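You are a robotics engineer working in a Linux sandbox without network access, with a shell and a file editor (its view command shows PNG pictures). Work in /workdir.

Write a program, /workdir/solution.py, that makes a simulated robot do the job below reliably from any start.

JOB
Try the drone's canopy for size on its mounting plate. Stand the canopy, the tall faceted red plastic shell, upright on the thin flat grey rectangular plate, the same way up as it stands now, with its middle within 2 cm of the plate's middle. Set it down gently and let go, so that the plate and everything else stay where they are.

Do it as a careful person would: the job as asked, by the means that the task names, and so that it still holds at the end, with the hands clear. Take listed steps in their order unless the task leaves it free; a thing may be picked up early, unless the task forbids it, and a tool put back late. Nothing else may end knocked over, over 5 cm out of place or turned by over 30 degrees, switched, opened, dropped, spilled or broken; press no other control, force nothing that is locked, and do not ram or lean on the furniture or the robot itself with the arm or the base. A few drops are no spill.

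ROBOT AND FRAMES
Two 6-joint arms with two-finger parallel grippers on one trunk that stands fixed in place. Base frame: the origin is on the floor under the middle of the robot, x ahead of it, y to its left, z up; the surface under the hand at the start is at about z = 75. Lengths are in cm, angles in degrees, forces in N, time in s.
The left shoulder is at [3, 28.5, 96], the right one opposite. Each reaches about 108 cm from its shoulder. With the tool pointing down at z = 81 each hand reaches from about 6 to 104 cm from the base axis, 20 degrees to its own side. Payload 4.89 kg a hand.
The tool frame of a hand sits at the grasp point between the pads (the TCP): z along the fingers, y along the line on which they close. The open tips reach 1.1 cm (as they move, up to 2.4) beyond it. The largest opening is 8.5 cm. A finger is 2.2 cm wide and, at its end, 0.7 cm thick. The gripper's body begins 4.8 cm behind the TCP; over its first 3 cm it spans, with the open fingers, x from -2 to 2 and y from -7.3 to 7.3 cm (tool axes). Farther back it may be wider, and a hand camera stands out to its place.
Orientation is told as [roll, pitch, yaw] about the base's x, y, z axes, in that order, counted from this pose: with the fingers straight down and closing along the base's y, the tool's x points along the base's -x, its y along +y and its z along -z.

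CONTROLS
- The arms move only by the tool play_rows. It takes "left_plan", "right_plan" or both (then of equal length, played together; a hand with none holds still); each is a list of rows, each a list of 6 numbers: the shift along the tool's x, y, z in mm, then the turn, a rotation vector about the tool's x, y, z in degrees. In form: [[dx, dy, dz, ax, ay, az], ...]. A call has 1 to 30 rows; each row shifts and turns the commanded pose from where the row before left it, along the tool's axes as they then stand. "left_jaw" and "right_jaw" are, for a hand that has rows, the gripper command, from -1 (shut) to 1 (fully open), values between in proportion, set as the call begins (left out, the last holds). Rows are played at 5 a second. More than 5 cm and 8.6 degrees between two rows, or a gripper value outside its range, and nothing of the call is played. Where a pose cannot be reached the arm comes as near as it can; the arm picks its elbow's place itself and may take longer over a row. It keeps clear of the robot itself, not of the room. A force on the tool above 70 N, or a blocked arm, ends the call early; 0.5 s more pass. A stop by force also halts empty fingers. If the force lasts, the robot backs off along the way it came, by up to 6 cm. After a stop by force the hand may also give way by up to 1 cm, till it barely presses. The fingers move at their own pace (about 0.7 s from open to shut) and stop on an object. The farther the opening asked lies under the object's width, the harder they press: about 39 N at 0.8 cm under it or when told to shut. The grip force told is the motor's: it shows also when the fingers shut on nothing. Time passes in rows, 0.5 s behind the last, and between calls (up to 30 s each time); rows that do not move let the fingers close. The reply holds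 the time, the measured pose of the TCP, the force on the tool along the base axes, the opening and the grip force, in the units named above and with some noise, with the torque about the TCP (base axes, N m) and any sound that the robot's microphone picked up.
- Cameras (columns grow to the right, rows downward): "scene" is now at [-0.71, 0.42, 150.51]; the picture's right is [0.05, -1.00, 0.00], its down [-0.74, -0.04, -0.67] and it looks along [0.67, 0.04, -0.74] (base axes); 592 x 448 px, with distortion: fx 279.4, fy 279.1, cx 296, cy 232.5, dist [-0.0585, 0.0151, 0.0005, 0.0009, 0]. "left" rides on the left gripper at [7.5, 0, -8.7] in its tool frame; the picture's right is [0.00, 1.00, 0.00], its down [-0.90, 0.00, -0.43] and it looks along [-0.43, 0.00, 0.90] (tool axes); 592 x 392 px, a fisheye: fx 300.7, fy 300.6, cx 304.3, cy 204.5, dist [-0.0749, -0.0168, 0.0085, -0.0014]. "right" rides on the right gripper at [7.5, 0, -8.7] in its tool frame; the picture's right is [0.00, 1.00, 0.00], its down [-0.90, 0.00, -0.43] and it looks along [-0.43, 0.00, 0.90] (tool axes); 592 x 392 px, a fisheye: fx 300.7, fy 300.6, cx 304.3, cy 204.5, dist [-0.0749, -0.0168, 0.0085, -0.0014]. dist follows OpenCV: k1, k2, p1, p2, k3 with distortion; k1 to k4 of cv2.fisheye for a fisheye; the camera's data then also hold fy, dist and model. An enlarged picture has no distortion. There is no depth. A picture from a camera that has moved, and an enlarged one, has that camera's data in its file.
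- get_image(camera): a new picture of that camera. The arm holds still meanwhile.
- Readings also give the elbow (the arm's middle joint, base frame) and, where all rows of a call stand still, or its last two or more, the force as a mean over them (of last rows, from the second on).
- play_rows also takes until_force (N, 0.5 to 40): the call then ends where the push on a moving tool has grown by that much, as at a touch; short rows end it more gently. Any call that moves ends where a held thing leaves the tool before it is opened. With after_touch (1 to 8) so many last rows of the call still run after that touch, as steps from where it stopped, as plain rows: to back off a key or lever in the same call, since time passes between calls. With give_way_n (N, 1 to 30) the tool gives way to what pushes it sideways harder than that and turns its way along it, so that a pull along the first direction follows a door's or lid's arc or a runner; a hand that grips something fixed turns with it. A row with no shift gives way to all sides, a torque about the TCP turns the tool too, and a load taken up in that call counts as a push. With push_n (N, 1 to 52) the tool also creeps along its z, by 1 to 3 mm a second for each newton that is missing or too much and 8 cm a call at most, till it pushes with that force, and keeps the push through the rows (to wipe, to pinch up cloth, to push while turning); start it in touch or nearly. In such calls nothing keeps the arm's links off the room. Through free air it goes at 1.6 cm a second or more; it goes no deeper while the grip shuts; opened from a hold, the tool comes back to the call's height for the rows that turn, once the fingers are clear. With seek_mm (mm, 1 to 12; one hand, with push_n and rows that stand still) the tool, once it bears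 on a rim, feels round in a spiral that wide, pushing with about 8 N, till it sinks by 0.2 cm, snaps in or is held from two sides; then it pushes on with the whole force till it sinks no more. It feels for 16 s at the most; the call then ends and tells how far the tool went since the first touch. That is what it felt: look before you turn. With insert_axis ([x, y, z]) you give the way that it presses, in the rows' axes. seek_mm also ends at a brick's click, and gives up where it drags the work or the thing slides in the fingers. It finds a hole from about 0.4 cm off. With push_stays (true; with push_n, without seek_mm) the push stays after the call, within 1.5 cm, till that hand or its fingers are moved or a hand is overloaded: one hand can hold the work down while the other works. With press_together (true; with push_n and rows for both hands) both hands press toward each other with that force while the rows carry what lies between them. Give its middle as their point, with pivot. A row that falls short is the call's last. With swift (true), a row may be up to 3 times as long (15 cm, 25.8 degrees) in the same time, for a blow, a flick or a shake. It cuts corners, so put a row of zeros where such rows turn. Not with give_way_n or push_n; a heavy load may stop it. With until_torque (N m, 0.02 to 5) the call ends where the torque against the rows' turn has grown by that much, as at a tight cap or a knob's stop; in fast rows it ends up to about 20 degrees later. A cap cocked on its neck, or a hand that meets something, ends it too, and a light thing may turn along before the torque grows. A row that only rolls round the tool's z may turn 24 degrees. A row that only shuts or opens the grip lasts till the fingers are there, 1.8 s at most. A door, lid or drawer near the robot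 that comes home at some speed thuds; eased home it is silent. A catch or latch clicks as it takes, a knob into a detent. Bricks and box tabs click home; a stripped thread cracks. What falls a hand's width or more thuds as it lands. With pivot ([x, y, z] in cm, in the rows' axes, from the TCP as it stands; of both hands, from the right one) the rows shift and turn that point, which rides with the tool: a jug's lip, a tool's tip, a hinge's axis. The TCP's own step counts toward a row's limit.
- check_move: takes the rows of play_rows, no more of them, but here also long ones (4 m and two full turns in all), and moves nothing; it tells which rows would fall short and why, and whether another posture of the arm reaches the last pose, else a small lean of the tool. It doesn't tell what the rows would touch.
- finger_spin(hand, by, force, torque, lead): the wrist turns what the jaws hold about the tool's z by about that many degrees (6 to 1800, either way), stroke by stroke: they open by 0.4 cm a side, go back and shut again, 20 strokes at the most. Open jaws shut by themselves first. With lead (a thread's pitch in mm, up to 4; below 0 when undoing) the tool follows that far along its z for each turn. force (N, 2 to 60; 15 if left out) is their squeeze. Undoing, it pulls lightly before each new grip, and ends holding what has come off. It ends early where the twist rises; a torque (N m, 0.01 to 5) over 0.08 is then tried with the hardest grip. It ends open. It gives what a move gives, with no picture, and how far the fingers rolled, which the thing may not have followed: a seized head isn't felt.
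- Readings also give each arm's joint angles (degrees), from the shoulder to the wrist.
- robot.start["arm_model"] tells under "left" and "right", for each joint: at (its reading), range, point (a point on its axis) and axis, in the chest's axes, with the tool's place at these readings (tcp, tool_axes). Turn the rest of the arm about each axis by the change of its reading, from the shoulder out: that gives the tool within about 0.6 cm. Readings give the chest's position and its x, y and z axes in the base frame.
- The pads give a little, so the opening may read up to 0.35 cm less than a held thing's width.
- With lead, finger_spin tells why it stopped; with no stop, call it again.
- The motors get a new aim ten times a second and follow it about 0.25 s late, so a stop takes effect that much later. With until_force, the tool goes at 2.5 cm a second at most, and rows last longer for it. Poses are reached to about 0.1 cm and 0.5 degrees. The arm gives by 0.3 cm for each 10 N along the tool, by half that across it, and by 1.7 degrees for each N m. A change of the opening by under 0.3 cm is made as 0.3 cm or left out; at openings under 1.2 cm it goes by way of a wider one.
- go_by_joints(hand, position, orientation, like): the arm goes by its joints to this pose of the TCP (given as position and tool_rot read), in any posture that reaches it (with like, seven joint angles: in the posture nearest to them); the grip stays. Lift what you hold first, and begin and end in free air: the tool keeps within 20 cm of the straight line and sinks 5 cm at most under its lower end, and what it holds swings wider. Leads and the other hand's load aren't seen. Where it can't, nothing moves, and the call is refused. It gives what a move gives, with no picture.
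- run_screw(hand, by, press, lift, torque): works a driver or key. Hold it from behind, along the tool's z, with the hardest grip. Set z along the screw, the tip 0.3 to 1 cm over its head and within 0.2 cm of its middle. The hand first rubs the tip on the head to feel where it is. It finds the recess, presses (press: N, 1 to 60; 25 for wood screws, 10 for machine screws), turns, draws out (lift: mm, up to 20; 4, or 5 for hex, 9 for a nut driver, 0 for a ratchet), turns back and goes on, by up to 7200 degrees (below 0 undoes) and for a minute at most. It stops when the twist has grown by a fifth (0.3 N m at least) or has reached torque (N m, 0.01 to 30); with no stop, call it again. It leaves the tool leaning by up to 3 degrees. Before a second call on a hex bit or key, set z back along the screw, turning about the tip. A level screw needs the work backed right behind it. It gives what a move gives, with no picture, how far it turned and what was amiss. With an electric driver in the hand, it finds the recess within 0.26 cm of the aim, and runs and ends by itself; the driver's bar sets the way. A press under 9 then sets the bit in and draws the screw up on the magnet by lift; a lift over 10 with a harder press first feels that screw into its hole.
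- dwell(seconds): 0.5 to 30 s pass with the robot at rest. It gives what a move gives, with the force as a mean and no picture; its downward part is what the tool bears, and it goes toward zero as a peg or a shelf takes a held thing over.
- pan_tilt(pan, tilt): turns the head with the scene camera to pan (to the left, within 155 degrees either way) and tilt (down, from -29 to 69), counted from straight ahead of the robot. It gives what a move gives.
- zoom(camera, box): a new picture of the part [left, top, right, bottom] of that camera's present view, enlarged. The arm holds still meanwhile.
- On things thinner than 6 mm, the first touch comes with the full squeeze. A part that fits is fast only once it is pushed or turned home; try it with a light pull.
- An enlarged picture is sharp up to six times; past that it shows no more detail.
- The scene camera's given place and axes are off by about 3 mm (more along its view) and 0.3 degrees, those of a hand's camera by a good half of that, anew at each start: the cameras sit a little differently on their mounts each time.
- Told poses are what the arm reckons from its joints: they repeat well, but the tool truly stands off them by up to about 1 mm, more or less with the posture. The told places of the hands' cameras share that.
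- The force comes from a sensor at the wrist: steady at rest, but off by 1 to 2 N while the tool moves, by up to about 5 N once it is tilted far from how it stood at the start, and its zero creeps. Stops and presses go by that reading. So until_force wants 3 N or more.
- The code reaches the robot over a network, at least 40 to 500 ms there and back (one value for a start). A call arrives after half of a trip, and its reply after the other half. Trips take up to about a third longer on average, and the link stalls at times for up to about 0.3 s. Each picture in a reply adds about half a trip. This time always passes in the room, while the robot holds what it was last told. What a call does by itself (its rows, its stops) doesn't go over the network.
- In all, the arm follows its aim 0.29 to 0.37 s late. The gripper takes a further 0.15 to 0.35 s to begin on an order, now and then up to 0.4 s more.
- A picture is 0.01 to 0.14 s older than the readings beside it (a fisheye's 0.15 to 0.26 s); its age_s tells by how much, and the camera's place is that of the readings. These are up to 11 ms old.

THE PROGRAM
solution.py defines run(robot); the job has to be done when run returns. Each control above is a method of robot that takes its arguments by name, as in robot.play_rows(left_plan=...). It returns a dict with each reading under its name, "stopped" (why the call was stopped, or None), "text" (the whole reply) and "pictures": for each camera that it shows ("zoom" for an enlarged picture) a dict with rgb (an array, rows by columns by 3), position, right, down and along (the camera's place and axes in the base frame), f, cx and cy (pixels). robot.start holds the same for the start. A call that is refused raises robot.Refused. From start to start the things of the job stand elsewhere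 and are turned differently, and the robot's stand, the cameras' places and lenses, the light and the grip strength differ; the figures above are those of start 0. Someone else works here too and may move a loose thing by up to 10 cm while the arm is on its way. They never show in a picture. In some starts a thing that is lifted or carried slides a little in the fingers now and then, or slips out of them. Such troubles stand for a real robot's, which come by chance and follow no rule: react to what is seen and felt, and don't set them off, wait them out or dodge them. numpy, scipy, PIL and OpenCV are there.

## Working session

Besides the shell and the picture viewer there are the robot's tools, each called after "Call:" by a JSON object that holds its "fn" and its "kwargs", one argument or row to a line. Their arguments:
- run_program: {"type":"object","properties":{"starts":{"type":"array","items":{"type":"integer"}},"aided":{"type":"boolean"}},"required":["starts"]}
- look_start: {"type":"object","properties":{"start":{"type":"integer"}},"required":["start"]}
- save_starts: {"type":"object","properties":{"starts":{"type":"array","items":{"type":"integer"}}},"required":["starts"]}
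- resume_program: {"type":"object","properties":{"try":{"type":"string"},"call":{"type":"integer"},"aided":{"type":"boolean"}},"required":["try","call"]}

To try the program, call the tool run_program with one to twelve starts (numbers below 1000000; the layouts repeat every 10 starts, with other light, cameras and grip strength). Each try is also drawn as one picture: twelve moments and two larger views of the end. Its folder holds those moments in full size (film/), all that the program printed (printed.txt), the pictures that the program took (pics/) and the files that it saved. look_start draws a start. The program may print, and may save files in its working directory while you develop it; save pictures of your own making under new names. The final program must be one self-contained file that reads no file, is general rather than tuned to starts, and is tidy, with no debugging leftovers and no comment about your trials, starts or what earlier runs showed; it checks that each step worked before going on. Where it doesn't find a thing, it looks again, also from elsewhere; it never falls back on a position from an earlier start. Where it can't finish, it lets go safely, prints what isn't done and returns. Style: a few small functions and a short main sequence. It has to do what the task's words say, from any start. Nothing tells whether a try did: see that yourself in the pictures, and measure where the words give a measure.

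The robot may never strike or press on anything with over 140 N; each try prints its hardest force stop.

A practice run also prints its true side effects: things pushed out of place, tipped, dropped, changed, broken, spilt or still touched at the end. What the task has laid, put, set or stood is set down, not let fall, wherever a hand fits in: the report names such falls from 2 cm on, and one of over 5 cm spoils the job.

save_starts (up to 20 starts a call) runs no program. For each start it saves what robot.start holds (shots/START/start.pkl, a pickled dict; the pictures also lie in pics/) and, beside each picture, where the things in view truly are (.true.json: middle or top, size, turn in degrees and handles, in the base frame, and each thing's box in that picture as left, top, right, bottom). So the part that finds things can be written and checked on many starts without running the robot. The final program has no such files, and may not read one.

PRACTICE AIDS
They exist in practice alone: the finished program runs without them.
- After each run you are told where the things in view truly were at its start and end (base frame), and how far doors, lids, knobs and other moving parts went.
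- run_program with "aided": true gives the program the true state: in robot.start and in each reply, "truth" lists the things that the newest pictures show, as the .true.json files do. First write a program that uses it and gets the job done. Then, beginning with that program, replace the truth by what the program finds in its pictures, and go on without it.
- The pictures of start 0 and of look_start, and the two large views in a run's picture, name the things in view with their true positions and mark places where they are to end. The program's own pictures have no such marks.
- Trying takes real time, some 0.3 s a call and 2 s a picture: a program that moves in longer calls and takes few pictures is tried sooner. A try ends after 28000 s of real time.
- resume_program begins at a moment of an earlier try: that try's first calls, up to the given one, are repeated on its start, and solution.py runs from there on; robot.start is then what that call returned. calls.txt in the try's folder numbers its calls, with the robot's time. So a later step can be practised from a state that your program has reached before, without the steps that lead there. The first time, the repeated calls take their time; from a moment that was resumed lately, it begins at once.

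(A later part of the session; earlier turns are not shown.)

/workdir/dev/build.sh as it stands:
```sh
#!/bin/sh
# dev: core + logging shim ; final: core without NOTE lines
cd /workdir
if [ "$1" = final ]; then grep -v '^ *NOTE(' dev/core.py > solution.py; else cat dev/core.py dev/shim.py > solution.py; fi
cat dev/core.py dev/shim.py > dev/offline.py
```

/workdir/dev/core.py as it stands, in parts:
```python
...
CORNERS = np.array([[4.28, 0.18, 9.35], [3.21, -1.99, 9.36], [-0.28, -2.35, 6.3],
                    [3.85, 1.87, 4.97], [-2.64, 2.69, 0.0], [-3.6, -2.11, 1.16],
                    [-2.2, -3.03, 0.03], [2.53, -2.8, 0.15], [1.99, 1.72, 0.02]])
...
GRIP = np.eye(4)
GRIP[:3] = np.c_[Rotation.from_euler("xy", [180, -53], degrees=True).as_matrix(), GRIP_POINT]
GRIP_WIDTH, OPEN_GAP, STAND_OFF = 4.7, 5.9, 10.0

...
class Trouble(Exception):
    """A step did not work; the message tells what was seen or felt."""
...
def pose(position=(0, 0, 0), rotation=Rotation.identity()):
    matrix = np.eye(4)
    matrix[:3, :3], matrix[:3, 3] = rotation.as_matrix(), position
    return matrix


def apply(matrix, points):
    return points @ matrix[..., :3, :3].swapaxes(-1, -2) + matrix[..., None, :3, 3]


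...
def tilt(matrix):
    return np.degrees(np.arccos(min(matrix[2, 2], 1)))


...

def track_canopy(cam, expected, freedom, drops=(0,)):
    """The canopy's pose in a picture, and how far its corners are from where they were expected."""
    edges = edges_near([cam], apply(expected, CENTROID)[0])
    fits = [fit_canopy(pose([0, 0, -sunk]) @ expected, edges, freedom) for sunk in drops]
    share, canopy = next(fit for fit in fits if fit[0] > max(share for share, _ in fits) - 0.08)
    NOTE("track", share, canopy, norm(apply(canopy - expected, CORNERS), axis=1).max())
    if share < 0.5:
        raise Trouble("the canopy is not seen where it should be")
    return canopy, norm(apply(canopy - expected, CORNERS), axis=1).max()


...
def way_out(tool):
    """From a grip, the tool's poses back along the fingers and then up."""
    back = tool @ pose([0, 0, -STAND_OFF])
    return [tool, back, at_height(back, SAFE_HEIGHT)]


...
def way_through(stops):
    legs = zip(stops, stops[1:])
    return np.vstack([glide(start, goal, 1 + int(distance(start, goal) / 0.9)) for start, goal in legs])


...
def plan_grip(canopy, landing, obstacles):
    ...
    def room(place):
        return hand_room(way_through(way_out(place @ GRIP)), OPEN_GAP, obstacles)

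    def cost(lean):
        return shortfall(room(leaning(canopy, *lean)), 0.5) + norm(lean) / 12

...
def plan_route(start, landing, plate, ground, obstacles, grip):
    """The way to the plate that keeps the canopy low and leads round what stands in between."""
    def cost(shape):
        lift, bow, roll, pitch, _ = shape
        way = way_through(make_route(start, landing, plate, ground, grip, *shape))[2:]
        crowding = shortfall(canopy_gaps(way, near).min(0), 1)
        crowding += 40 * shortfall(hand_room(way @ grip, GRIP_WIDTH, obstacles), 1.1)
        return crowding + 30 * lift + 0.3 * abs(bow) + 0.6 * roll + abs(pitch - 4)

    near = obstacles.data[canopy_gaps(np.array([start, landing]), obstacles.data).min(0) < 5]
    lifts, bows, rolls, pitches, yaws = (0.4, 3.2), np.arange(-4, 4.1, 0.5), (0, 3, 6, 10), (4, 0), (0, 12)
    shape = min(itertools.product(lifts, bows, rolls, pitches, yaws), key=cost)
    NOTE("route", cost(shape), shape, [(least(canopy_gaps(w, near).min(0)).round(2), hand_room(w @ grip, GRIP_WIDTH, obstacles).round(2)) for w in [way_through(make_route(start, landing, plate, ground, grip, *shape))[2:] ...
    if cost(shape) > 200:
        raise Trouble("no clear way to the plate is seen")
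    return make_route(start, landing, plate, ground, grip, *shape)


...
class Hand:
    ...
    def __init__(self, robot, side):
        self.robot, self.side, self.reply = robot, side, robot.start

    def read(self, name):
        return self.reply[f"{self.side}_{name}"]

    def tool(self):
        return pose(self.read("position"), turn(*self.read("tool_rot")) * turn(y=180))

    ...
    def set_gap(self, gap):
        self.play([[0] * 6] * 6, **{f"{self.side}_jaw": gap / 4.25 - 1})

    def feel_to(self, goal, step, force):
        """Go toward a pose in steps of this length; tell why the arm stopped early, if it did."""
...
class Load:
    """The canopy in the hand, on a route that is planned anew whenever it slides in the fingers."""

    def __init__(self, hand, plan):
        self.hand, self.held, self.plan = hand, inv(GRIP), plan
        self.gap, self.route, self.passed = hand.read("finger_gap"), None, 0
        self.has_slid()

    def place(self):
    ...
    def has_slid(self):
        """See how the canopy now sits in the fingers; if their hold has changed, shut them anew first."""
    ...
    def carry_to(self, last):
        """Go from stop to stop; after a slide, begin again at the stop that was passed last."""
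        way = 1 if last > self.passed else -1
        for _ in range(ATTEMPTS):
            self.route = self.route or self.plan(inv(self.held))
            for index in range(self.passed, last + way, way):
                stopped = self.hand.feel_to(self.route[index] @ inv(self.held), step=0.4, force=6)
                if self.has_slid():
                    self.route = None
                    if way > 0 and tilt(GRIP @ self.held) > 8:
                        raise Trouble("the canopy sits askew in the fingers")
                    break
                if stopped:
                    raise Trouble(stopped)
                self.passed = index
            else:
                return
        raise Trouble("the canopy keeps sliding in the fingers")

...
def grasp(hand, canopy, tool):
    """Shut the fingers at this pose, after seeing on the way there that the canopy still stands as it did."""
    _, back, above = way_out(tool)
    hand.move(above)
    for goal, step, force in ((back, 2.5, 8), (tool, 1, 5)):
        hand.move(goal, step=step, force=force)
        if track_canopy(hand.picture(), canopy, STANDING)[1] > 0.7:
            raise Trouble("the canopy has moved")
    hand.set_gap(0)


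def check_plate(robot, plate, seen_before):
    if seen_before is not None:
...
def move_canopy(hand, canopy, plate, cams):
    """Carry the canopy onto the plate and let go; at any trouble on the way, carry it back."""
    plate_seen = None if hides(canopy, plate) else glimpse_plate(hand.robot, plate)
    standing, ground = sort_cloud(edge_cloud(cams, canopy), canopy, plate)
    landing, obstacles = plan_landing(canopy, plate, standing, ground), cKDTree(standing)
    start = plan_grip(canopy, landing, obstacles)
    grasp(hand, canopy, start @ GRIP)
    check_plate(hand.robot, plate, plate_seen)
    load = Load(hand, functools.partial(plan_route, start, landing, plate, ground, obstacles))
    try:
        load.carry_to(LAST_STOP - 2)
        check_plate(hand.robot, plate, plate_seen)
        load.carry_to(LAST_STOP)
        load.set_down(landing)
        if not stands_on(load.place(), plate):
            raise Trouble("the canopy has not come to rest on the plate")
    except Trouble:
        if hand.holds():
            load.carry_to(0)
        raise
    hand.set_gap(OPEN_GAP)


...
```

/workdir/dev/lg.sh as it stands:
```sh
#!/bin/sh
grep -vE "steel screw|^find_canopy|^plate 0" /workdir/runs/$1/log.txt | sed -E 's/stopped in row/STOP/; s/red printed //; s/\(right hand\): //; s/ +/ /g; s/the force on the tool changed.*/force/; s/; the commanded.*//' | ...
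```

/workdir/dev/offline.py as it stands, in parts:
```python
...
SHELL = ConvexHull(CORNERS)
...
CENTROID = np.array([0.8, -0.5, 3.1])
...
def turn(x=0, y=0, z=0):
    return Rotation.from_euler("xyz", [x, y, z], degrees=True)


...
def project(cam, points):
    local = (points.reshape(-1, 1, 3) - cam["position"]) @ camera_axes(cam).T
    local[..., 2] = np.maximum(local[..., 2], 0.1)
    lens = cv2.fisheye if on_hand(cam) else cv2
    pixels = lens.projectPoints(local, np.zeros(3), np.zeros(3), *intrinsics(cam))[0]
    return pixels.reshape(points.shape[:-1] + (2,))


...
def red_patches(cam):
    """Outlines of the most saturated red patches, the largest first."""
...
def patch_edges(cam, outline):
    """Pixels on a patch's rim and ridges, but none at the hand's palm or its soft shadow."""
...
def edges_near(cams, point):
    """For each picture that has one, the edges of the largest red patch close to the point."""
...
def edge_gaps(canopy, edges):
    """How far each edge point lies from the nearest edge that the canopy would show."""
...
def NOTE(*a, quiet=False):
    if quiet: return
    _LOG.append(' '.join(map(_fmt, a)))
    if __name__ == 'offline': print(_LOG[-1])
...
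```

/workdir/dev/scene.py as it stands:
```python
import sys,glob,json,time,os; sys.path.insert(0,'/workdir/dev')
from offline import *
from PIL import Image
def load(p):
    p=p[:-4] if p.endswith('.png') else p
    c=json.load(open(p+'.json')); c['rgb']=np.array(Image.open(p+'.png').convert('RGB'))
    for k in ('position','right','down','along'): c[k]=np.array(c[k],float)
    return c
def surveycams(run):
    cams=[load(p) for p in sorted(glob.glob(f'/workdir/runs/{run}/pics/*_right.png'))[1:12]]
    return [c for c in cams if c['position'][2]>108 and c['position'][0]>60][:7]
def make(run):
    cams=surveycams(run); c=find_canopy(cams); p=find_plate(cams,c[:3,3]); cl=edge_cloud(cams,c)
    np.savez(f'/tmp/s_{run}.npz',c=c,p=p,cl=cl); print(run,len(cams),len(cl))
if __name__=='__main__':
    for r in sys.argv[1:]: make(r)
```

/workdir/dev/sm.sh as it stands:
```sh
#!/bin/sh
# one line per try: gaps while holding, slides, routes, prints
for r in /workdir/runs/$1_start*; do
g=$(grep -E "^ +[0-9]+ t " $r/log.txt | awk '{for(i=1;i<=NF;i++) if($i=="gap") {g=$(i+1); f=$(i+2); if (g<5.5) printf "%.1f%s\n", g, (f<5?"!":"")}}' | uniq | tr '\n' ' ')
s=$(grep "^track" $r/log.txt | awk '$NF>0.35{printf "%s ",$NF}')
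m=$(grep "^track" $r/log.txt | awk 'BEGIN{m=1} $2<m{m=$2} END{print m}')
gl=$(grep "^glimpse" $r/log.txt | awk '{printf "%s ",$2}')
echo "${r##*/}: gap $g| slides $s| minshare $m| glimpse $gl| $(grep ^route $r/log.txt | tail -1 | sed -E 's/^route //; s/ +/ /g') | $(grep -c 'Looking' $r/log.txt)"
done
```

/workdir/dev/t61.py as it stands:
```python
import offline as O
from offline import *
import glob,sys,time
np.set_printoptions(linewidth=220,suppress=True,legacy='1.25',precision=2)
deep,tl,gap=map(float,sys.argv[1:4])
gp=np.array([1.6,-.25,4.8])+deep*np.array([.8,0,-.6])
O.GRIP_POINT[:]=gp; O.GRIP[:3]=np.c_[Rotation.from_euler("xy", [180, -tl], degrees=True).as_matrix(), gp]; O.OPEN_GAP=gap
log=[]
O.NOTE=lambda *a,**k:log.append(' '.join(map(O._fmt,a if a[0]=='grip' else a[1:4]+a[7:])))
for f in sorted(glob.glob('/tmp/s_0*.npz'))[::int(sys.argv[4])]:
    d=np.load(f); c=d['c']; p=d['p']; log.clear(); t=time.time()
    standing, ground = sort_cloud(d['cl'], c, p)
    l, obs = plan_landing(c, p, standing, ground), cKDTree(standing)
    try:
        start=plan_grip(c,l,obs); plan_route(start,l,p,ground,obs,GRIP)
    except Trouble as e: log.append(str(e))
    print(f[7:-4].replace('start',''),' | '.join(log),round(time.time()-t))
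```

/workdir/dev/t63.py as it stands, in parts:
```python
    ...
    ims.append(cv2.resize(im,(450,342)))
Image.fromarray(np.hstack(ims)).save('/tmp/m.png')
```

```bash
cd /workdir/dev; python - <<'EOF'
s=open('core.py').read()
def rep(a,b):
    global s
    assert s.count(a)==1,a
    s=s.replace(a,b)
rep("GRIP_WIDTH, OPEN_GAP, STAND_OFF = 4.7, 5.9, 10.0","GRIP_WIDTH, SNUG_GAP, OPEN_GAP, STAND_OFF = 4.7, 5.3, 6.1, 10.0")
rep("way_through(way_out(place @ GRIP)), OPEN_GAP, obstacles)","way_through(way_out(place @ GRIP)), SNUG_GAP, obstacles)")
rep('''    """Shut the fingers at this pose, after seeing on the way there that the canopy still stands as it did."""''',
    '''    """Go in round the canopy, seeing that it has not moved; feel on to this pose as far as there is room; shut."""''')
rep("((back, 2.5, 8), (tool, 1, 5))","((back, 2.5, 8), (tool @ pose([0, 0, -1.5]), 1, 5))")
rep('''            raise Trouble("the canopy has moved")
    hand.set_gap(0)
''','''            raise Trouble("the canopy has moved")
    hand.set_gap(SNUG_GAP)
    hand.feel_to(tool, step=0.15, force=3)
    hand.set_gap(0)
''')
rep('''    def __init__(self, hand, plan):
        self.hand, self.held, self.plan = hand, inv(GRIP), plan
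        self.gap, self.route, self.passed = hand.read("finger_gap"), None, 0
        self.has_slid()
''','''    def __init__(self, hand, canopy, plan):
        self.hand, self.held, self.plan = hand, inv(hand.tool()) @ canopy, plan
        self.gap, self.route, self.passed = hand.read("finger_gap"), None, 0
        self.has_slid()
        self.first_hold = self.held
''')
rep('''                    if way > 0 and tilt(GRIP @ self.held) > 8:
                        raise Trouble("the canopy sits askew in the fingers")
''','''                    if way > 0 and corner_shift(self.held, self.first_hold) > 0.9:
                        raise Trouble("the canopy has slipped far in the fingers")
''')
rep("load = Load(hand, functools","load = Load(hand, start, functools")
rep('''    NOTE("track", share, canopy, norm(apply(canopy - expected, CORNERS), axis=1).max())''','''    NOTE("track", share, canopy, corner_shift(canopy, expected))''')
rep("    return canopy, norm(apply(canopy - expected, CORNERS), axis=1).max()","    return canopy, corner_shift(canopy, expected)")
rep('''def track_canopy(''','''def corner_shift(first, second):
    return norm(apply(first - second, CORNERS), axis=1).max()


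def track_canopy(''')
rep("lifts, bows, rolls, pitches, yaws = (0.4, 3.2)","lifts, bows, rolls, pitches, yaws = (0.45, 3.2)")
open('core.py','w').write(s)
EOF
./build.sh; cp core.py core_v8b.py; python t61.py 1.5 53 6.1 3 | cut -c1-150
```

```text
007_1 grip (0, 0, 0) -0.23 1.45 | 27.08 (0.45, 4.0, 10, 0, 0) [(0.61, 1.01)] [0.45 1.27 1.43 1.62 1.76 1.71 1.82] 5
007_4 grip (0, 0, 0) -0.14 0.85 | 59.34 (0.45, 3.5, 10, 4, 0) [(0.05, 1.23)] [0.45 1.1  1.36 1.64 1.93 1.83 1.69] 4
007_7 grip (-7, 0, 0) 0.11 0.38 | 53.20 (0.45, 3.5, 10, 4, 0) [(0.18, 1.35)] [0.45 0.78 1.07 1.35 1.65 1.72 1.46] 4
010_7 grip (-7, 0, 0) 0.35 1.46 | 24.85 (0.45, 3.5, 6, 4, 0) [(0.58, 0.97)] [0.45 1.09 1.28 1.48 1.69 1.66 1.75] 3
011_12 grip (0, 0, 0) -0.30 1.31 | 26.61 (0.45, 4.0, 10, 0, 0) [(0.59, 1.09)] [0.82 1.11 1.27 1.46 1.64 1.46 1.63] 4
012_12 grip (0, 0, 0) -0.31 1.06 | 25.00 (0.45, 3.5, 10, 4, 0) [(0.57, 1.11)] [1.08 0.95 1.21 1.48 1.75 1.91 1.73] 3
013_11 grip (0, 0, 0) -0.27 0.92 | 33.32 (0.45, 4.0, 10, 4, 0) [(0.48, 0.85)] [0.45 0.89 1.14 1.41 1.66 1.65 1.67] 4
017_115 grip (-7, 0, 0) 0.32 0.71 | 28.76 (0.45, 4.0, 6, 0, 0) [(0.53, 1.06)] [0.45 1.32 1.43 1.55 1.67 1.75 1.71] 3
022_116 grip (-7, 0, 0) 0.36 0.60 | 29.36 (0.45, 4.0, 10, 0, 0) [(0.57, 1.04)] [0.45 1.02 1.2  1.41 1.59 1.65 1.68] 4
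022_133 grip (0, 0, 0) -0.23 0.67 | 25.41 (0.45, 3.5, 10, 4, 0) [(0.55, 0.98)] [0.45 0.97 1.23 1.5  1.78 1.97 1.7 ] 4
```

```bash
cd /workdir/dev; sed -i 's/shortfall(room(leaning(canopy, \*lean)), 0.5) + norm(lean) \/ 12/shortfall(room(leaning(canopy, *lean)), 0.25) + norm(lean) \/ 12/' core.py; ./build.sh; grep -c "0.25) + norm" core.py
```

```text
1
```

Call:
{"fn": "run_program", "kwargs": {
  "starts": [116,120,133,117,115],
  "aided": true
}}

```text
start 116: the program ran to its end; ended at 153 s after 72 calls; force stops 0; side effects: none; picture: runs/024_start116/film.png
truly, at the start (base frame, cm): red printed canopy middle [96.2, -8.4, 79.7], turned -90.0 degrees; grey mounting plate middle [87.9, -10.2, 75.6], turned -142.0 degrees; red propeller nut middle [63.6, 32.0, 94.7], turned -90.0 degrees; motor bell middle [63.6, 32.0, 92.5], turned to 0.0 degrees (shut 0.0, open 360.0); red propeller nut middle [63.6, -2.0, 94.7], turned -90.0 degrees; motor bell middle [63.6, -2.0, 92.5], turned to 0.0 degrees (shut 0.0, open 360.0); soldering station power button middle [75.7, -51.2, 81.4], slid to -0.0 (shut 0.0, open 0.2); iron cord middle [60.0, -36.3, 75.4]; soldering station middle [81.6, -48.0, 79.4], turned -90.0 degrees; temperature dial middle [74.8, -50.4, 77.6], turned to -60.0 degrees (shut -60.0, open 60.0); spare radio receiver middle [62.0, 0.6, 76.3], turned -63.0 degrees; quadcopter middle [80.0, 16.4, 83.9], turned -90.0 degrees; red battery lead middle [71.7, 16.3, 78.5]; tied jumper wire bundle middle [69.7, -15.6, 75.8], turned -90.0 degrees; black battery lead middle [71.5, 16.7, 78.3]; soldering iron middle [77.0, -13.8, 76.3], turned -136.0 degrees
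truly, at the end (base frame, cm): red printed canopy middle [86.7, -10.3, 80.4], turned -82.0 degrees; grey mounting plate middle [87.9, -10.2, 75.6], turned -142.0 degrees; red propeller nut middle [96.4, -2.0, 94.7], turned -90.0 degrees; motor bell middle [96.4, -2.0, 92.5], turned to 0.0 degrees (shut 0.0, open 360.0); tail light button middle [92.5, -18.4, 78.7], slid to -0.0 (shut 0.0, open 0.2); blue painter's tape middle [94.6, -21.0, 80.0], turned -98.0 degrees; red propeller nut middle [63.6, 32.0, 94.7], turned -90.0 degrees; red tail light middle [91.5, -15.2, 77.4], turned -100.0 degrees; motor bell middle [63.6, 32.0, 92.5], turned to 0.0 degrees (shut 0.0, open 360.0); red propeller nut middle [63.6, -2.0, 94.7], turned -90.0 degrees; soldering iron middle [77.0, -13.8, 76.3], turned -136.0 degrees; motor bell middle [63.6, -2.0, 92.5], turned to 0.0 degrees (shut 0.0, open 360.0); long steel screw middle [84.6, -7.0, 75.7], turned -50.0 degrees; long steel screw middle [85.1, -6.1, 75.7], turned -47.0 degrees; long steel screw middle [85.1, -5.4, 75.7], turned -44.0 degrees; long steel screw middle [85.3, -4.7, 75.7], turned -45.0 degrees
truly, parts that move: motor bell turns from 0 (shut) to 360 (open) degrees: 0 at the start, 0 to 0 on the way, 0 at the end; motor bell turns from 0 (shut) to 360 (open) degrees: 0 at the start, 0 to 0 on the way, 0 at the end; soldering station power button slides from 0 (shut) to 2 (open) mm: -0 at the start, -0 to -0 on the way, -0 at the end; temperature dial turns from -60 (shut) to 60 (open) degrees: -60 at the start, -60 to -60 on the way, -60 at the end; motor bell turns from 0 (shut) to 360 (open) degrees: 0 at the start, 0 to 0 on the way, 0 at the end; tail light button slides from 0 (shut) to 2 (open) mm: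 -0 at the start, -0 to -0 on the way, -0 at the end; 9 mm box's right catch turns from 0 (shut) to 80 (open) degrees: -0 at the start, -0 to -0 on the way, -0 at the end; motor bell turns from 0 (shut) to 360 (open) degrees: 0 at the start, 0 to 0 on the way, 0 at the end
Done: the canopy stands on the plate.

start 120: the program ran to its end; ended at 463 s after 192 calls; force stops 0; side effects: none; picture: runs/024_start120/film.png
truly, at the start (base frame, cm): red printed canopy middle [96.2, -8.4, 79.7], turned -90.0 degrees; grey mounting plate middle [87.9, -10.2, 75.6], turned -142.0 degrees; red propeller nut middle [63.6, 32.1, 94.7], turned -90.0 degrees; motor bell middle [63.6, 32.1, 92.5], turned to 0.0 degrees (shut 0.0, open 360.0); black power lead middle [72.7, 24.8, 78.1]; red power lead middle [73.2, 24.5, 78.1]; long-nose pliers middle [64.5, 29.4, 75.9], turned -85.0 degrees; pliers handle middle [66.2, 31.0, 75.9], turned to -0.0 degrees (shut 0.0, open 35.0); quadcopter's amber plug middle [71.8, 22.2, 76.7], turned -28.0 degrees; iron cord middle [60.0, -36.3, 75.4]; flight battery's amber socket middle [71.2, 21.0, 76.6], turned -28.0 degrees; quadcopter middle [80.0, 16.4, 83.9], turned -90.0 degrees; black battery lead middle [71.5, 16.7, 78.3]; red battery lead middle [71.7, 16.4, 78.5]; blue spudger middle [70.2, 35.7, 75.7], turned -106.0 degrees; flight battery middle [77.4, 14.2, 81.4], turned -90.0 degrees
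truly, at the end (base frame, cm): red printed canopy middle [87.0, -10.8, 80.4], turned -85.0 degrees; grey mounting plate middle [87.7, -10.1, 75.6], turned -144.0 degrees; red propeller nut middle [63.6, 32.1, 94.7], turned -90.0 degrees; motor bell middle [63.6, 32.1, 92.5], turned to -0.0 degrees (shut 0.0, open 360.0); red propeller nut middle [96.4, -2.0, 94.7], turned -90.0 degrees; motor bell middle [96.4, -2.0, 92.5], turned to -0.0 degrees (shut 0.0, open 360.0); tail light button middle [90.5, -18.4, 79.2], slid to -0.0 (shut 0.0, open 0.2); black power lead middle [72.7, 24.8, 78.1]; red power lead middle [73.2, 24.5, 78.1]; long-nose pliers middle [64.5, 29.4, 75.9], turned -85.0 degrees; blue painter's tape middle [94.6, -21.0, 80.0], turned -98.0 degrees; pliers handle middle [66.2, 31.0, 75.9], turned to -0.0 degrees (shut 0.0, open 35.0); quadcopter's amber plug middle [71.8, 22.2, 76.7], turned -28.0 degrees; red tail light middle [90.9, -15.4, 77.2], turned -108.0 degrees; flight battery's amber socket middle [71.2, 21.0, 76.6], turned -28.0 degrees; quadcopter middle [80.0, 16.4, 83.9], turned -90.0 degrees
truly, parts that move: motor bell turns from 0 (shut) to 360 (open) degrees: 0 at the start, 0 to 0 on the way, -0 at the end; pliers handle turns from 0 (shut) to 35 (open) degrees: -0 at the start, -0 to -0 on the way, -0 at the end; motor bell turns from 0 (shut) to 360 (open) degrees: 0 at the start, 0 to 0 on the way, -0 at the end; motor bell turns from 0 (shut) to 360 (open) degrees: 0 at the start, 0 to 0 on the way, -0 at the end; tail light button slides from 0 (shut) to 2 (open) mm: -0 at the start, -0 to -0 on the way, -0 at the end; motor bell turns from 0 (shut) to 360 (open) degrees: -0 at the start, -0 to -0 on the way, -0 at the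 end
Looking again: the canopy keeps sliding in the fingers.
Looking again: the canopy has slipped far in the fingers.
Done: the canopy stands on the plate.

start 133: the program ran to its end; ended at 174 s after 76 calls; force stops 0; side effects: none; picture: runs/024_start133/film.png
truly, at the start (base frame, cm): red printed canopy middle [96.2, -8.4, 79.7], turned -90.0 degrees; grey mounting plate middle [87.9, -10.2, 75.6], turned -142.0 degrees; red propeller nut middle [63.6, -2.0, 94.7], turned -90.0 degrees; motor bell middle [63.6, -2.0, 92.5], turned to 0.0 degrees (shut 0.0, open 360.0); red propeller nut middle [63.6, 32.0, 94.7], turned -90.0 degrees; motor bell middle [63.6, 32.0, 92.5], turned to 0.0 degrees (shut 0.0, open 360.0); iron cord middle [60.0, -36.3, 75.4]; spare radio receiver middle [62.0, 0.6, 76.3], turned -63.0 degrees; red battery lead middle [71.7, 16.3, 78.5]; black battery lead middle [71.5, 16.7, 78.3]; quadcopter middle [80.0, 16.4, 83.9], turned -90.0 degrees; flight battery's amber socket middle [71.2, 21.0, 76.6], turned -28.0 degrees; quadcopter's amber plug middle [71.8, 22.2, 76.7], turned -28.0 degrees; black power lead middle [72.7, 24.8, 78.1]; red power lead middle [73.2, 24.4, 78.1]; long-nose pliers middle [64.5, 29.4, 75.9], turned -85.0 degrees
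truly, at the end (base frame, cm): red printed canopy middle [86.9, -10.4, 80.4], turned -81.0 degrees; grey mounting plate middle [87.9, -10.2, 75.6], turned -143.0 degrees; red propeller nut middle [96.4, -2.0, 94.7], turned -90.0 degrees; motor bell middle [96.4, -2.0, 92.5], turned to 0.0 degrees (shut 0.0, open 360.0); red propeller nut middle [63.6, -2.0, 94.7], turned -90.0 degrees; motor bell middle [63.6, -2.0, 92.5], turned to 0.0 degrees (shut 0.0, open 360.0); red propeller nut middle [63.6, 32.0, 94.7], turned -90.0 degrees; tail light button middle [92.5, -18.4, 78.7], slid to -0.0 (shut 0.0, open 0.2); blue painter's tape middle [94.6, -21.0, 80.0], turned -98.0 degrees; motor bell middle [63.6, 32.0, 92.5], turned to 0.0 degrees (shut 0.0, open 360.0); red tail light middle [91.5, -15.2, 77.4], turned -100.0 degrees; soldering iron middle [77.0, -13.8, 76.3], turned -136.0 degrees; long steel screw middle [84.6, -7.0, 75.7], turned -50.0 degrees; long steel screw middle [85.1, -6.1, 75.7], turned -47.0 degrees; long steel screw middle [85.1, -5.4, 75.7], turned -44.0 degrees; long steel screw middle [85.3, -4.7, 75.7], turned -45.0 degrees
truly, parts that move: motor bell turns from 0 (shut) to 360 (open) degrees: 0 at the start, 0 to 0 on the way, 0 at the end; motor bell turns from 0 (shut) to 360 (open) degrees: 0 at the start, 0 to 0 on the way, 0 at the end; motor bell turns from 0 (shut) to 360 (open) degrees: 0 at the start, 0 to 0 on the way, 0 at the end; tail light button slides from 0 (shut) to 2 (open) mm: -0 at the start, -0 to -0 on the way, -0 at the end; soldering station power button slides from 0 (shut) to 2 (open) mm: -0 at the start, -0 to -0 on the way, -0 at the end; 9 mm box's right catch turns from 0 (shut) to 80 (open) degrees: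 -0 at the start, -0 to -0 on the way, -0 at the end; motor bell turns from 0 (shut) to 360 (open) degrees: 0 at the start, 0 to 0 on the way, 0 at the end; 9 mm box's left catch turns from 0 (shut) to 80 (open) degrees: -0 at the start, -0 to -0 on the way, -0 at the end
Done: the canopy stands on the plate.

start 117: the program ran to its end; ended at 154 s after 72 calls; force stops 0; side effects: none; picture: runs/024_start117/film.png
truly, at the start (base frame, cm): red printed canopy middle [101.2, -3.4, 79.7], turned -90.0 degrees; grey mounting plate middle [92.9, -5.2, 75.6], turned -142.0 degrees; red propeller nut middle [68.6, 3.0, 94.7], turned -90.0 degrees; motor bell middle [68.6, 3.0, 92.5], turned to 0.0 degrees (shut 0.0, open 360.0); red propeller nut middle [68.6, 37.0, 94.7], turned -90.0 degrees; motor bell middle [68.6, 37.0, 92.5], turned to 0.0 degrees (shut 0.0, open 360.0); quadcopter middle [85.0, 21.4, 83.9], turned -90.0 degrees; soldering station power button middle [80.7, -46.2, 81.4], slid to -0.0 (shut 0.0, open 0.2); red battery lead middle [76.7, 21.3, 78.5]; black battery lead middle [76.5, 21.7, 78.3]; spare radio receiver middle [67.0, 5.6, 76.3], turned -63.0 degrees; iron cord middle [65.0, -31.3, 75.4]; flight battery middle [82.4, 19.2, 81.4], turned -90.0 degrees; temperature dial middle [79.8, -45.4, 77.6], turned to -60.0 degrees (shut -60.0, open 60.0); flight battery's amber socket middle [76.2, 26.0, 76.6], turned -28.0 degrees; quadcopter's amber plug middle [76.8, 27.2, 76.7], turned -28.0 degrees
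truly, at the end (base frame, cm): red printed canopy middle [91.8, -5.4, 80.4], turned -82.0 degrees; grey mounting plate middle [92.9, -5.1, 75.6], turned -142.0 degrees; red propeller nut middle [68.6, 3.0, 94.7], turned -90.0 degrees; red propeller nut middle [101.4, 3.0, 94.7], turned -90.0 degrees; motor bell middle [68.6, 3.0, 92.5], turned to 0.0 degrees (shut 0.0, open 360.0); motor bell middle [101.4, 3.0, 92.5], turned to 0.0 degrees (shut 0.0, open 360.0); red propeller nut middle [68.6, 37.0, 94.7], turned -90.0 degrees; tail light button middle [97.5, -13.4, 78.7], slid to -0.0 (shut 0.0, open 0.2); blue painter's tape middle [99.6, -16.0, 80.0], turned -98.0 degrees; motor bell middle [68.6, 37.0, 92.5], turned to 0.0 degrees (shut 0.0, open 360.0); red tail light middle [96.5, -10.2, 77.4], turned -100.0 degrees; soldering iron middle [82.0, -8.8, 76.3], turned -136.0 degrees; long steel screw middle [89.6, -2.0, 75.7], turned -50.0 degrees; quadcopter middle [85.0, 21.4, 83.9], turned -90.0 degrees; long steel screw middle [90.1, -1.1, 75.7], turned -47.0 degrees; long steel screw middle [90.1, -0.4, 75.7], turned -44.0 degrees
truly, parts that move: motor bell turns from 0 (shut) to 360 (open) degrees: 0 at the start, 0 to 0 on the way, 0 at the end; motor bell turns from 0 (shut) to 360 (open) degrees: 0 at the start, 0 to 0 on the way, 0 at the end; soldering station power button slides from 0 (shut) to 2 (open) mm: -0 at the start, -0 to -0 on the way, -0 at the end; temperature dial turns from -60 (shut) to 60 (open) degrees: -60 at the start, -60 to -60 on the way, -60 at the end; motor bell turns from 0 (shut) to 360 (open) degrees: 0 at the start, 0 to 0 on the way, 0 at the end; tail light button slides from 0 (shut) to 2 (open) mm: -0 at the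 start, -0 to -0 on the way, -0 at the end; motor bell turns from 0 (shut) to 360 (open) degrees: 0 at the start, 0 to 0 on the way, 0 at the end
Done: the canopy stands on the plate.

start 115: the program ran to its end; ended at 167 s after 72 calls; force stops 0; side effects: none; picture: runs/024_start115/film.png
truly, at the start (base frame, cm): red printed canopy middle [96.2, -3.4, 79.7], turned -90.0 degrees; grey mounting plate middle [87.9, -5.2, 75.6], turned -142.0 degrees; red propeller nut middle [63.6, 3.0, 94.7], turned -90.0 degrees; motor bell middle [63.6, 3.0, 92.5], turned to 0.0 degrees (shut 0.0, open 360.0); red propeller nut middle [63.6, 37.0, 94.7], turned -90.0 degrees; motor bell middle [63.6, 37.0, 92.5], turned to 0.0 degrees (shut 0.0, open 360.0); quadcopter middle [80.0, 21.4, 83.9], turned -90.0 degrees; soldering station power button middle [75.7, -46.2, 81.4], slid to -0.0 (shut 0.0, open 0.2); red battery lead middle [71.7, 21.3, 78.5]; black battery lead middle [71.5, 21.7, 78.3]; iron cord middle [60.0, -31.3, 75.4]; flight battery middle [77.4, 19.2, 81.4], turned -90.0 degrees; spare radio receiver middle [62.0, 5.6, 76.3], turned -63.0 degrees; flight battery's amber socket middle [71.2, 26.0, 76.6], turned -28.0 degrees; temperature dial middle [74.8, -45.4, 77.6], turned to -60.0 degrees (shut -60.0, open 60.0); black power lead middle [72.7, 29.8, 78.1]
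truly, at the end (base frame, cm): red printed canopy middle [86.8, -5.2, 80.4], turned -83.0 degrees; grey mounting plate middle [87.9, -5.2, 75.6], turned -142.0 degrees; red propeller nut middle [96.4, 3.0, 94.7], turned -90.0 degrees; motor bell middle [96.4, 3.0, 92.5], turned to 0.0 degrees (shut 0.0, open 360.0); red propeller nut middle [63.6, 3.0, 94.7], turned -90.0 degrees; motor bell middle [63.6, 3.0, 92.5], turned to 0.0 degrees (shut 0.0, open 360.0); red propeller nut middle [63.6, 37.0, 94.7], turned -90.0 degrees; tail light button middle [92.5, -13.4, 78.7], slid to -0.0 (shut 0.0, open 0.2); blue painter's tape middle [94.6, -16.0, 80.0], turned -98.0 degrees; motor bell middle [63.6, 37.0, 92.5], turned to 0.0 degrees (shut 0.0, open 360.0); red tail light middle [91.5, -10.2, 77.4], turned -100.0 degrees; soldering iron middle [77.0, -8.8, 76.3], turned -136.0 degrees; long steel screw middle [84.6, -2.0, 75.7], turned -50.0 degrees; long steel screw middle [85.1, -1.1, 75.7], turned -47.0 degrees; long steel screw middle [85.1, -0.4, 75.7], turned -44.0 degrees; quadcopter middle [80.0, 21.4, 83.9], turned -90.0 degrees
truly, parts that move: motor bell turns from 0 (shut) to 360 (open) degrees: 0 at the start, 0 to 0 on the way, 0 at the end; motor bell turns from 0 (shut) to 360 (open) degrees: 0 at the start, 0 to 0 on the way, 0 at the end; soldering station power button slides from 0 (shut) to 2 (open) mm: -0 at the start, -0 to -0 on the way, -0 at the end; temperature dial turns from -60 (shut) to 60 (open) degrees: -60 at the start, -60 to -60 on the way, -60 at the end; motor bell turns from 0 (shut) to 360 (open) degrees: 0 at the start, 0 to 0 on the way, 0 at the end; tail light button slides from 0 (shut) to 2 (open) mm: -0 at the start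, -0 to -0 on the way, -0 at the end; 9 mm box's right catch turns from 0 (shut) to 80 (open) degrees: -0 at the start, -0 to -0 on the way, -0 at the end; motor bell turns from 0 (shut) to 360 (open) degrees: 0 at the start, 0 to 0 on the way, 0 at the end
Done: the canopy stands on the plate.
```

```bash
cd /workdir; dev/sm.sh 024 | cut -c1-150; dev/lg.sh 024_start120 1,400 | sed -n '/^grip/,/PRINT/p' | head -62 | cut -c1-100
```

```text
024_start115: gap 5.3! 4.7 | slides | minshare 0.83| glimpse 0.98 0.92 0.97 | 29.24 (0.45, 3.5, 10, 4, 0) [(0.53, 1.03)] off [-1.05 -0.25] 55.01 [0.45
024_start116: gap 5.3! 4.7 | slides | minshare 0.82| glimpse 0.98 0.94 0.96 | 26.83 (0.45, 4.0, 10, 4, 0) [(0.46, 0.96)] off [-0.96 -0.21] 54.75 [0.45
024_start117: gap 5.3! 4.7 | slides | minshare 0.83| glimpse 0.98 0.95 0.96 | 29.70 (0.45, 3.5, 10, 4, 0) [(0.51, 0.91)] off [-1.05 -0.25] 54.57 [0.45
024_start120: gap 5.3! 4.7 4.4 5.3! 4.7 4.5 4.4 5.3! 4.7 | slides 2.17 0.71 0.36 0.37 0.49 0.90 0.74 1.25 0.54 0.57 0.47 0.38 | minshare 0.60| glimpse
024_start133: gap 5.3! 4.8 4.6 | slides 0.40 | minshare 0.76| glimpse 0.97 0.97 0.93 | 24.47 (0.45, 3.5, 10, 4, 0) [(0.47, 1.11)] off [-0.96 -0.21] 54
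grip (0, 0, 0) -0.50 0.55
 24 t 80.80 [93.12, -12.05, 85.08] F [1.9, 3.0, -1.1] gap 6.12 0.20 
track 0.94 [96.54 -8.18 75.19] [ 0.1 -0.3 45.1] 0.07
 26 t 85.80 [97.92, -7.2, 80.04] F [1.9, 2.9, -1.0] gap 6.12 0.10 
track 0.93 [96.44 -8.26 75.19] [ 0.1 -0.3 44.9] 0.20
 28 t 88.90 [97.92, -7.22, 80.06] F [2.0, 3.0, -1.1] gap 5.31 0.00 
 29 t 91.40 [98.34, -6.77, 79.54] F [1.7, 3.2, -1.6] gap 5.31 0.00 STOP 8 force
 30 t 94.00 [98.34, -6.78, 79.57] F [1.7, 3.5, -1.6] gap 4.65 27.30 
glimpse 0.91 [ 87.99 -10.75 75.85]
track 0.82 [96.57 -8.28 75.08] [ 0.2 -0.1 44.3] 0.21
route 25.60 (0.45, 3.5, 6, 4, 0) [(0.48, 1.04)] off [-1.07 -0.39] 55.06 [0.45 0.82 1.12 1.37 1.59 1.
 34 t 99.50 [98.36, -6.68, 80.06] F [2.0, 2.8, -1.8] gap 4.65 27.40 
 truth 34 canopy [96.3, -8.4, 80.2] -91.00 1
track 0.86 [96.5 -8.27 75.65] [-0.1 1. 44. ] 0.12
 36 t 103.10 [96.01, -3.57, 80.52] F [1.7, 2.7, -1.7] gap 4.65 27.90 
 truth 36 canopy [94.0, -5.3, 80.9] -90.00 7
track 0.92 [93.71 -5.08 76.28] [ 5.5 4.1 45.7] 0.04
 38 t 105.70 [94.24, -3.96, 80.88] F [2.1, 2.7, -1.5] gap 4.65 27.10 
 truth 38 canopy [92.3, -5.8, 81.3] -88.00 8
track 0.85 [91.84 -5.67 76.74] [ 6.2 5.7 48. ] 0.18
 40 t 108.30 [92.48, -4.22, 81.08] F [1.9, 2.9, -1.7] gap 4.65 27.60 
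 truth 40 canopy [90.6, -6.1, 81.4] -86.00 7
track 0.93 [90.24 -5.74 76.73] [ 6.6 3.2 49.6] 0.28
 42 t 110.90 [90.79, -4.67, 81.4] F [1.7, 2.7, -1.9] gap 4.65 28.00 
 truth 42 canopy [88.9, -6.6, 81.8] -85.00 7
track 0.88 [88.6 -6.27 77.11] [ 6.3 3.9 51.3] 0.11
glimpse 0.88 [ 88.12 -11.12 75.85]
 46 t 113.60 [90.79, -4.67, 81.39] F [1.9, 2.6, -2.0] gap 4.65 27.10 
track 0.84 [88.52 -6.36 77.17] [ 6. 5. 50.9] 0.13
 48 t 116.80 [88.95, -5.03, 81.49] F [1.9, 2.8, -1.0] gap 4.39 27.40 
 truth 48 canopy [87.2, -6.4, 80.4] -83.00 9
 truth 48 soldering iron [76.9, -13.7, 76.4] -135.00 21
 49 t 119.10 [88.95, -5.03, 81.49] F [1.8, 2.7, -1.0] gap 4.39 27.10 
track 0.87 [87.19 -6.86 75.76] [-2.3 8.4 51.7] 2.17
route 19.72 (0.45, 4.0, 0, 4, 12) [(0.56, 1.02)] off [-1.07 -0.39] 55.06 [0.45 0.8 0.94 1.31 1.67 1.
 51 t 124.60 [90.11, -4.09, 83.05] F [1.2, 2.8, -1.7] gap 4.39 27.30 
 truth 51 canopy [88.8, -5.8, 81.9] -72.00 12
track 0.77 [89.52 -5.99 77.15] [-9.6 7.1 61. ] 0.71
route 17.87 (0.45, 4.0, 0, 4, 12) [(0.58, 1.48)] off [-1.07 -0.39] 55.06 [0.45 0.91 1.05 1.65 1.69 1
 53 t 129.60 [89.82, -4.6, 83.27] F [1.1, 2.9, -1.5] gap 4.39 27.90 
 truth 53 canopy [88.5, -6.3, 82.1] -73.00 12
track 0.87 [89.33 -6.34 77.23] [-8.7 4.3 61.4] 0.36
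route 17.46 (0.45, 4.0, 0, 4, 12) [(0.59, 1.75)] off [-1.07 -0.39] 55.06 [0.45 1.12 1.23 1.73 1.72 1
 55 t 134.30 [89.75, -4.8, 83.36] F [1.3, 3.2, -1.8] gap 4.39 27.10 
 truth 55 canopy [88.4, -6.5, 82.2] -73.00 11
track 0.74 [89.32 -6.31 77.4 ] [-8.2 1.5 61.5] 0.37
route 17.08 (0.45, 4.0, 0, 4, 12) [(0.6, 1.85)] off [-1.07 -0.39] 55.06 [0.45 1.29 1.35 1.8 1.73 1.8
 57 t 139.20 [89.75, -4.97, 83.14] F [1.4, 3.4, -1.4] gap 4.39 27.20 
 truth 57 canopy [88.4, -6.7, 82.0] -73.00 11
track 0.87 [89.31 -6.52 77.2 ] [-8.1 1.7 61.5] 0.05
 59 t 141.90 [91.39, -4.48, 83.22] F [1.2, 3.0, -1.5] gap 4.37 27.20 
 truth 59 canopy [90.0, -6.2, 82.1] -74.00 12
track 0.81 [90.89 -6.16 77.42] [-8.9 2.3 59.2] 0.22
 61 t 144.60 [93.06, -4.13, 82.69] F [1.4, 3.0, -1.6] gap 4.37 27.60 
 truth 61 canopy [91.7, -5.8, 81.5] -75.00 11
track 0.69 [92.53 -5.79 76.88] [-8.6 2.4 57.9] 0.11
 63 t 147.20 [94.9, -3.74, 82.62] F [1.3, 2.9, -1.4] gap 4.37 26.80 
 truth 63 canopy [93.5, -5.3, 81.4] -77.00 11
track 0.75 [94.25 -5.59 77.15] [-9.1 2.9 56.5] 0.49
route 16.36 (0.45, 4.0, 0, 4, 12) [(0.64, 1.11)] off [-1.07 -0.39] 55.06 [0.45 1.13 1.25 1.75 1.72 1
 65 t 152.50 [93.19, -3.73, 82.32] F [1.9, 3.0, -1.5] gap 4.37 27.60 
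 truth 65 canopy [91.8, -5.4, 81.2] -76.00 11
```

```bash
cd /workdir/dev; python - <<'EOF'
import glob,json
fs=sorted(glob.glob('/workdir/runs/024_start120/pics/*_right.json'))
for f in fs[8:26]:
    c=json.load(open(f)); print(f[-14:-11],[round(v,1) for v in c['position']],end='; ')
EOF
ls ../runs/024_start120/pics | grep -v "json\|png" | head; ls ../runs/024_start120/pics | grep true | head -3
```

```text
032 [91.4, -13.7, 96.4]; 034 [96.1, -9.0, 91.4]; 042 [96.6, -8.6, 90.9]; 045 [96.7, -8.4, 91.4]; 047 [95.6, -5.7, 92.0]; 050 [94.2, -6.0, 92.3]; 052 [92.2, -6.5, 92.4]; 054 [90.7, -6.7, 92.8]; 058 [90.7, -6.5, 92.8]; 062 [88.8, -7.0, 92.9]; 064 [89.4, -5.5, 94.5]; 067 [89.1, -6.0, 94.8]; 069 [89.0, -6.3, 94.9]; 072 [89.0, -6.5, 94.6]; 074 [90.5, -5.8, 94.7]; 076 [92.2, -5.7, 94.2]; 079 [94.0, -5.3, 94.1]; 081 [92.4, -5.2, 93.8]; 
```

```bash
cd /workdir/dev; cat > t65.py <<'EOF'
from scene import *
import offline as O
O.NOTE=lambda *a,**k:None
R='/workdir/runs/024_start120/pics/'
def draw(im,cam,c,col):
    px=project(cam,apply(c,CORNERS))*2+.5
    facing = SHELL.equations @ inv(c) @ [*cam["position"], 1] > 0
    for t in SHELL.simplices[facing]: cv2.polylines(im,[np.int32(px[t])],True,col,1)
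ims=[]
for n,c in (('052',pose([90.24,-5.74,76.73],turn(6.6,3.2,49.6))),('062',pose([87.19,-6.86,75.76],turn(-2.3,8.4,51.7))),('076',pose([92.53,-5.79,76.88],turn(-8.6,2.4,57.9)))):
    cam=load(R+n+'_right.png'); im=cv2.resize(cam['rgb'],None,fx=2,fy=2)
    o=red_patches(cam)[0]
    draw(im,cam,c,(0,255,255))
    for p in patch_edges(cam,o): cv2.circle(im,tuple(p*2),2,(255,255,0),-1)
    ims.append(im[330:784,390:830])
    e=edges_near([cam],apply(c,CENTROID)[0]); g=edge_gaps(c,e); inl=g<.12
    J=np.array([(edge_gaps(c@pose(CENTROID+d[:3],Rotation.from_rotvec(d[3:]/4))@pose(-CENTROID),e)-g)[inl]/1e-4 for d in np.eye(6)*1e-4]).T
    u,s,vt=np.linalg.svd(J,full_matrices=False); print(n,inl.sum(),s.round(2),vt[-1].round(2),vt[-2].round(2))
Image.fromarray(np.hstack(ims)).save('/tmp/m.png')
EOF
python t65.py
```

```text
052 159 [25.27 12.66  4.65  3.43  2.    1.08] [-0.68  0.21  0.01  0.26  0.61  0.24] [ 0.33  0.32 -0.56  0.49 -0.13  0.47]
062 167 [21.34 10.35  6.12  4.24  2.29  1.58] [ 0.55 -0.05  0.31  0.01 -0.76 -0.14] [-0.41 -0.21  0.83 -0.21  0.09 -0.21]
076 121 [17.96  7.47  4.85  2.78  1.39  0.95] [-0.6  -0.03 -0.13 -0.1   0.78  0.01] [ 0.12  0.11 -0.97  0.1  -0.06  0.09]
```

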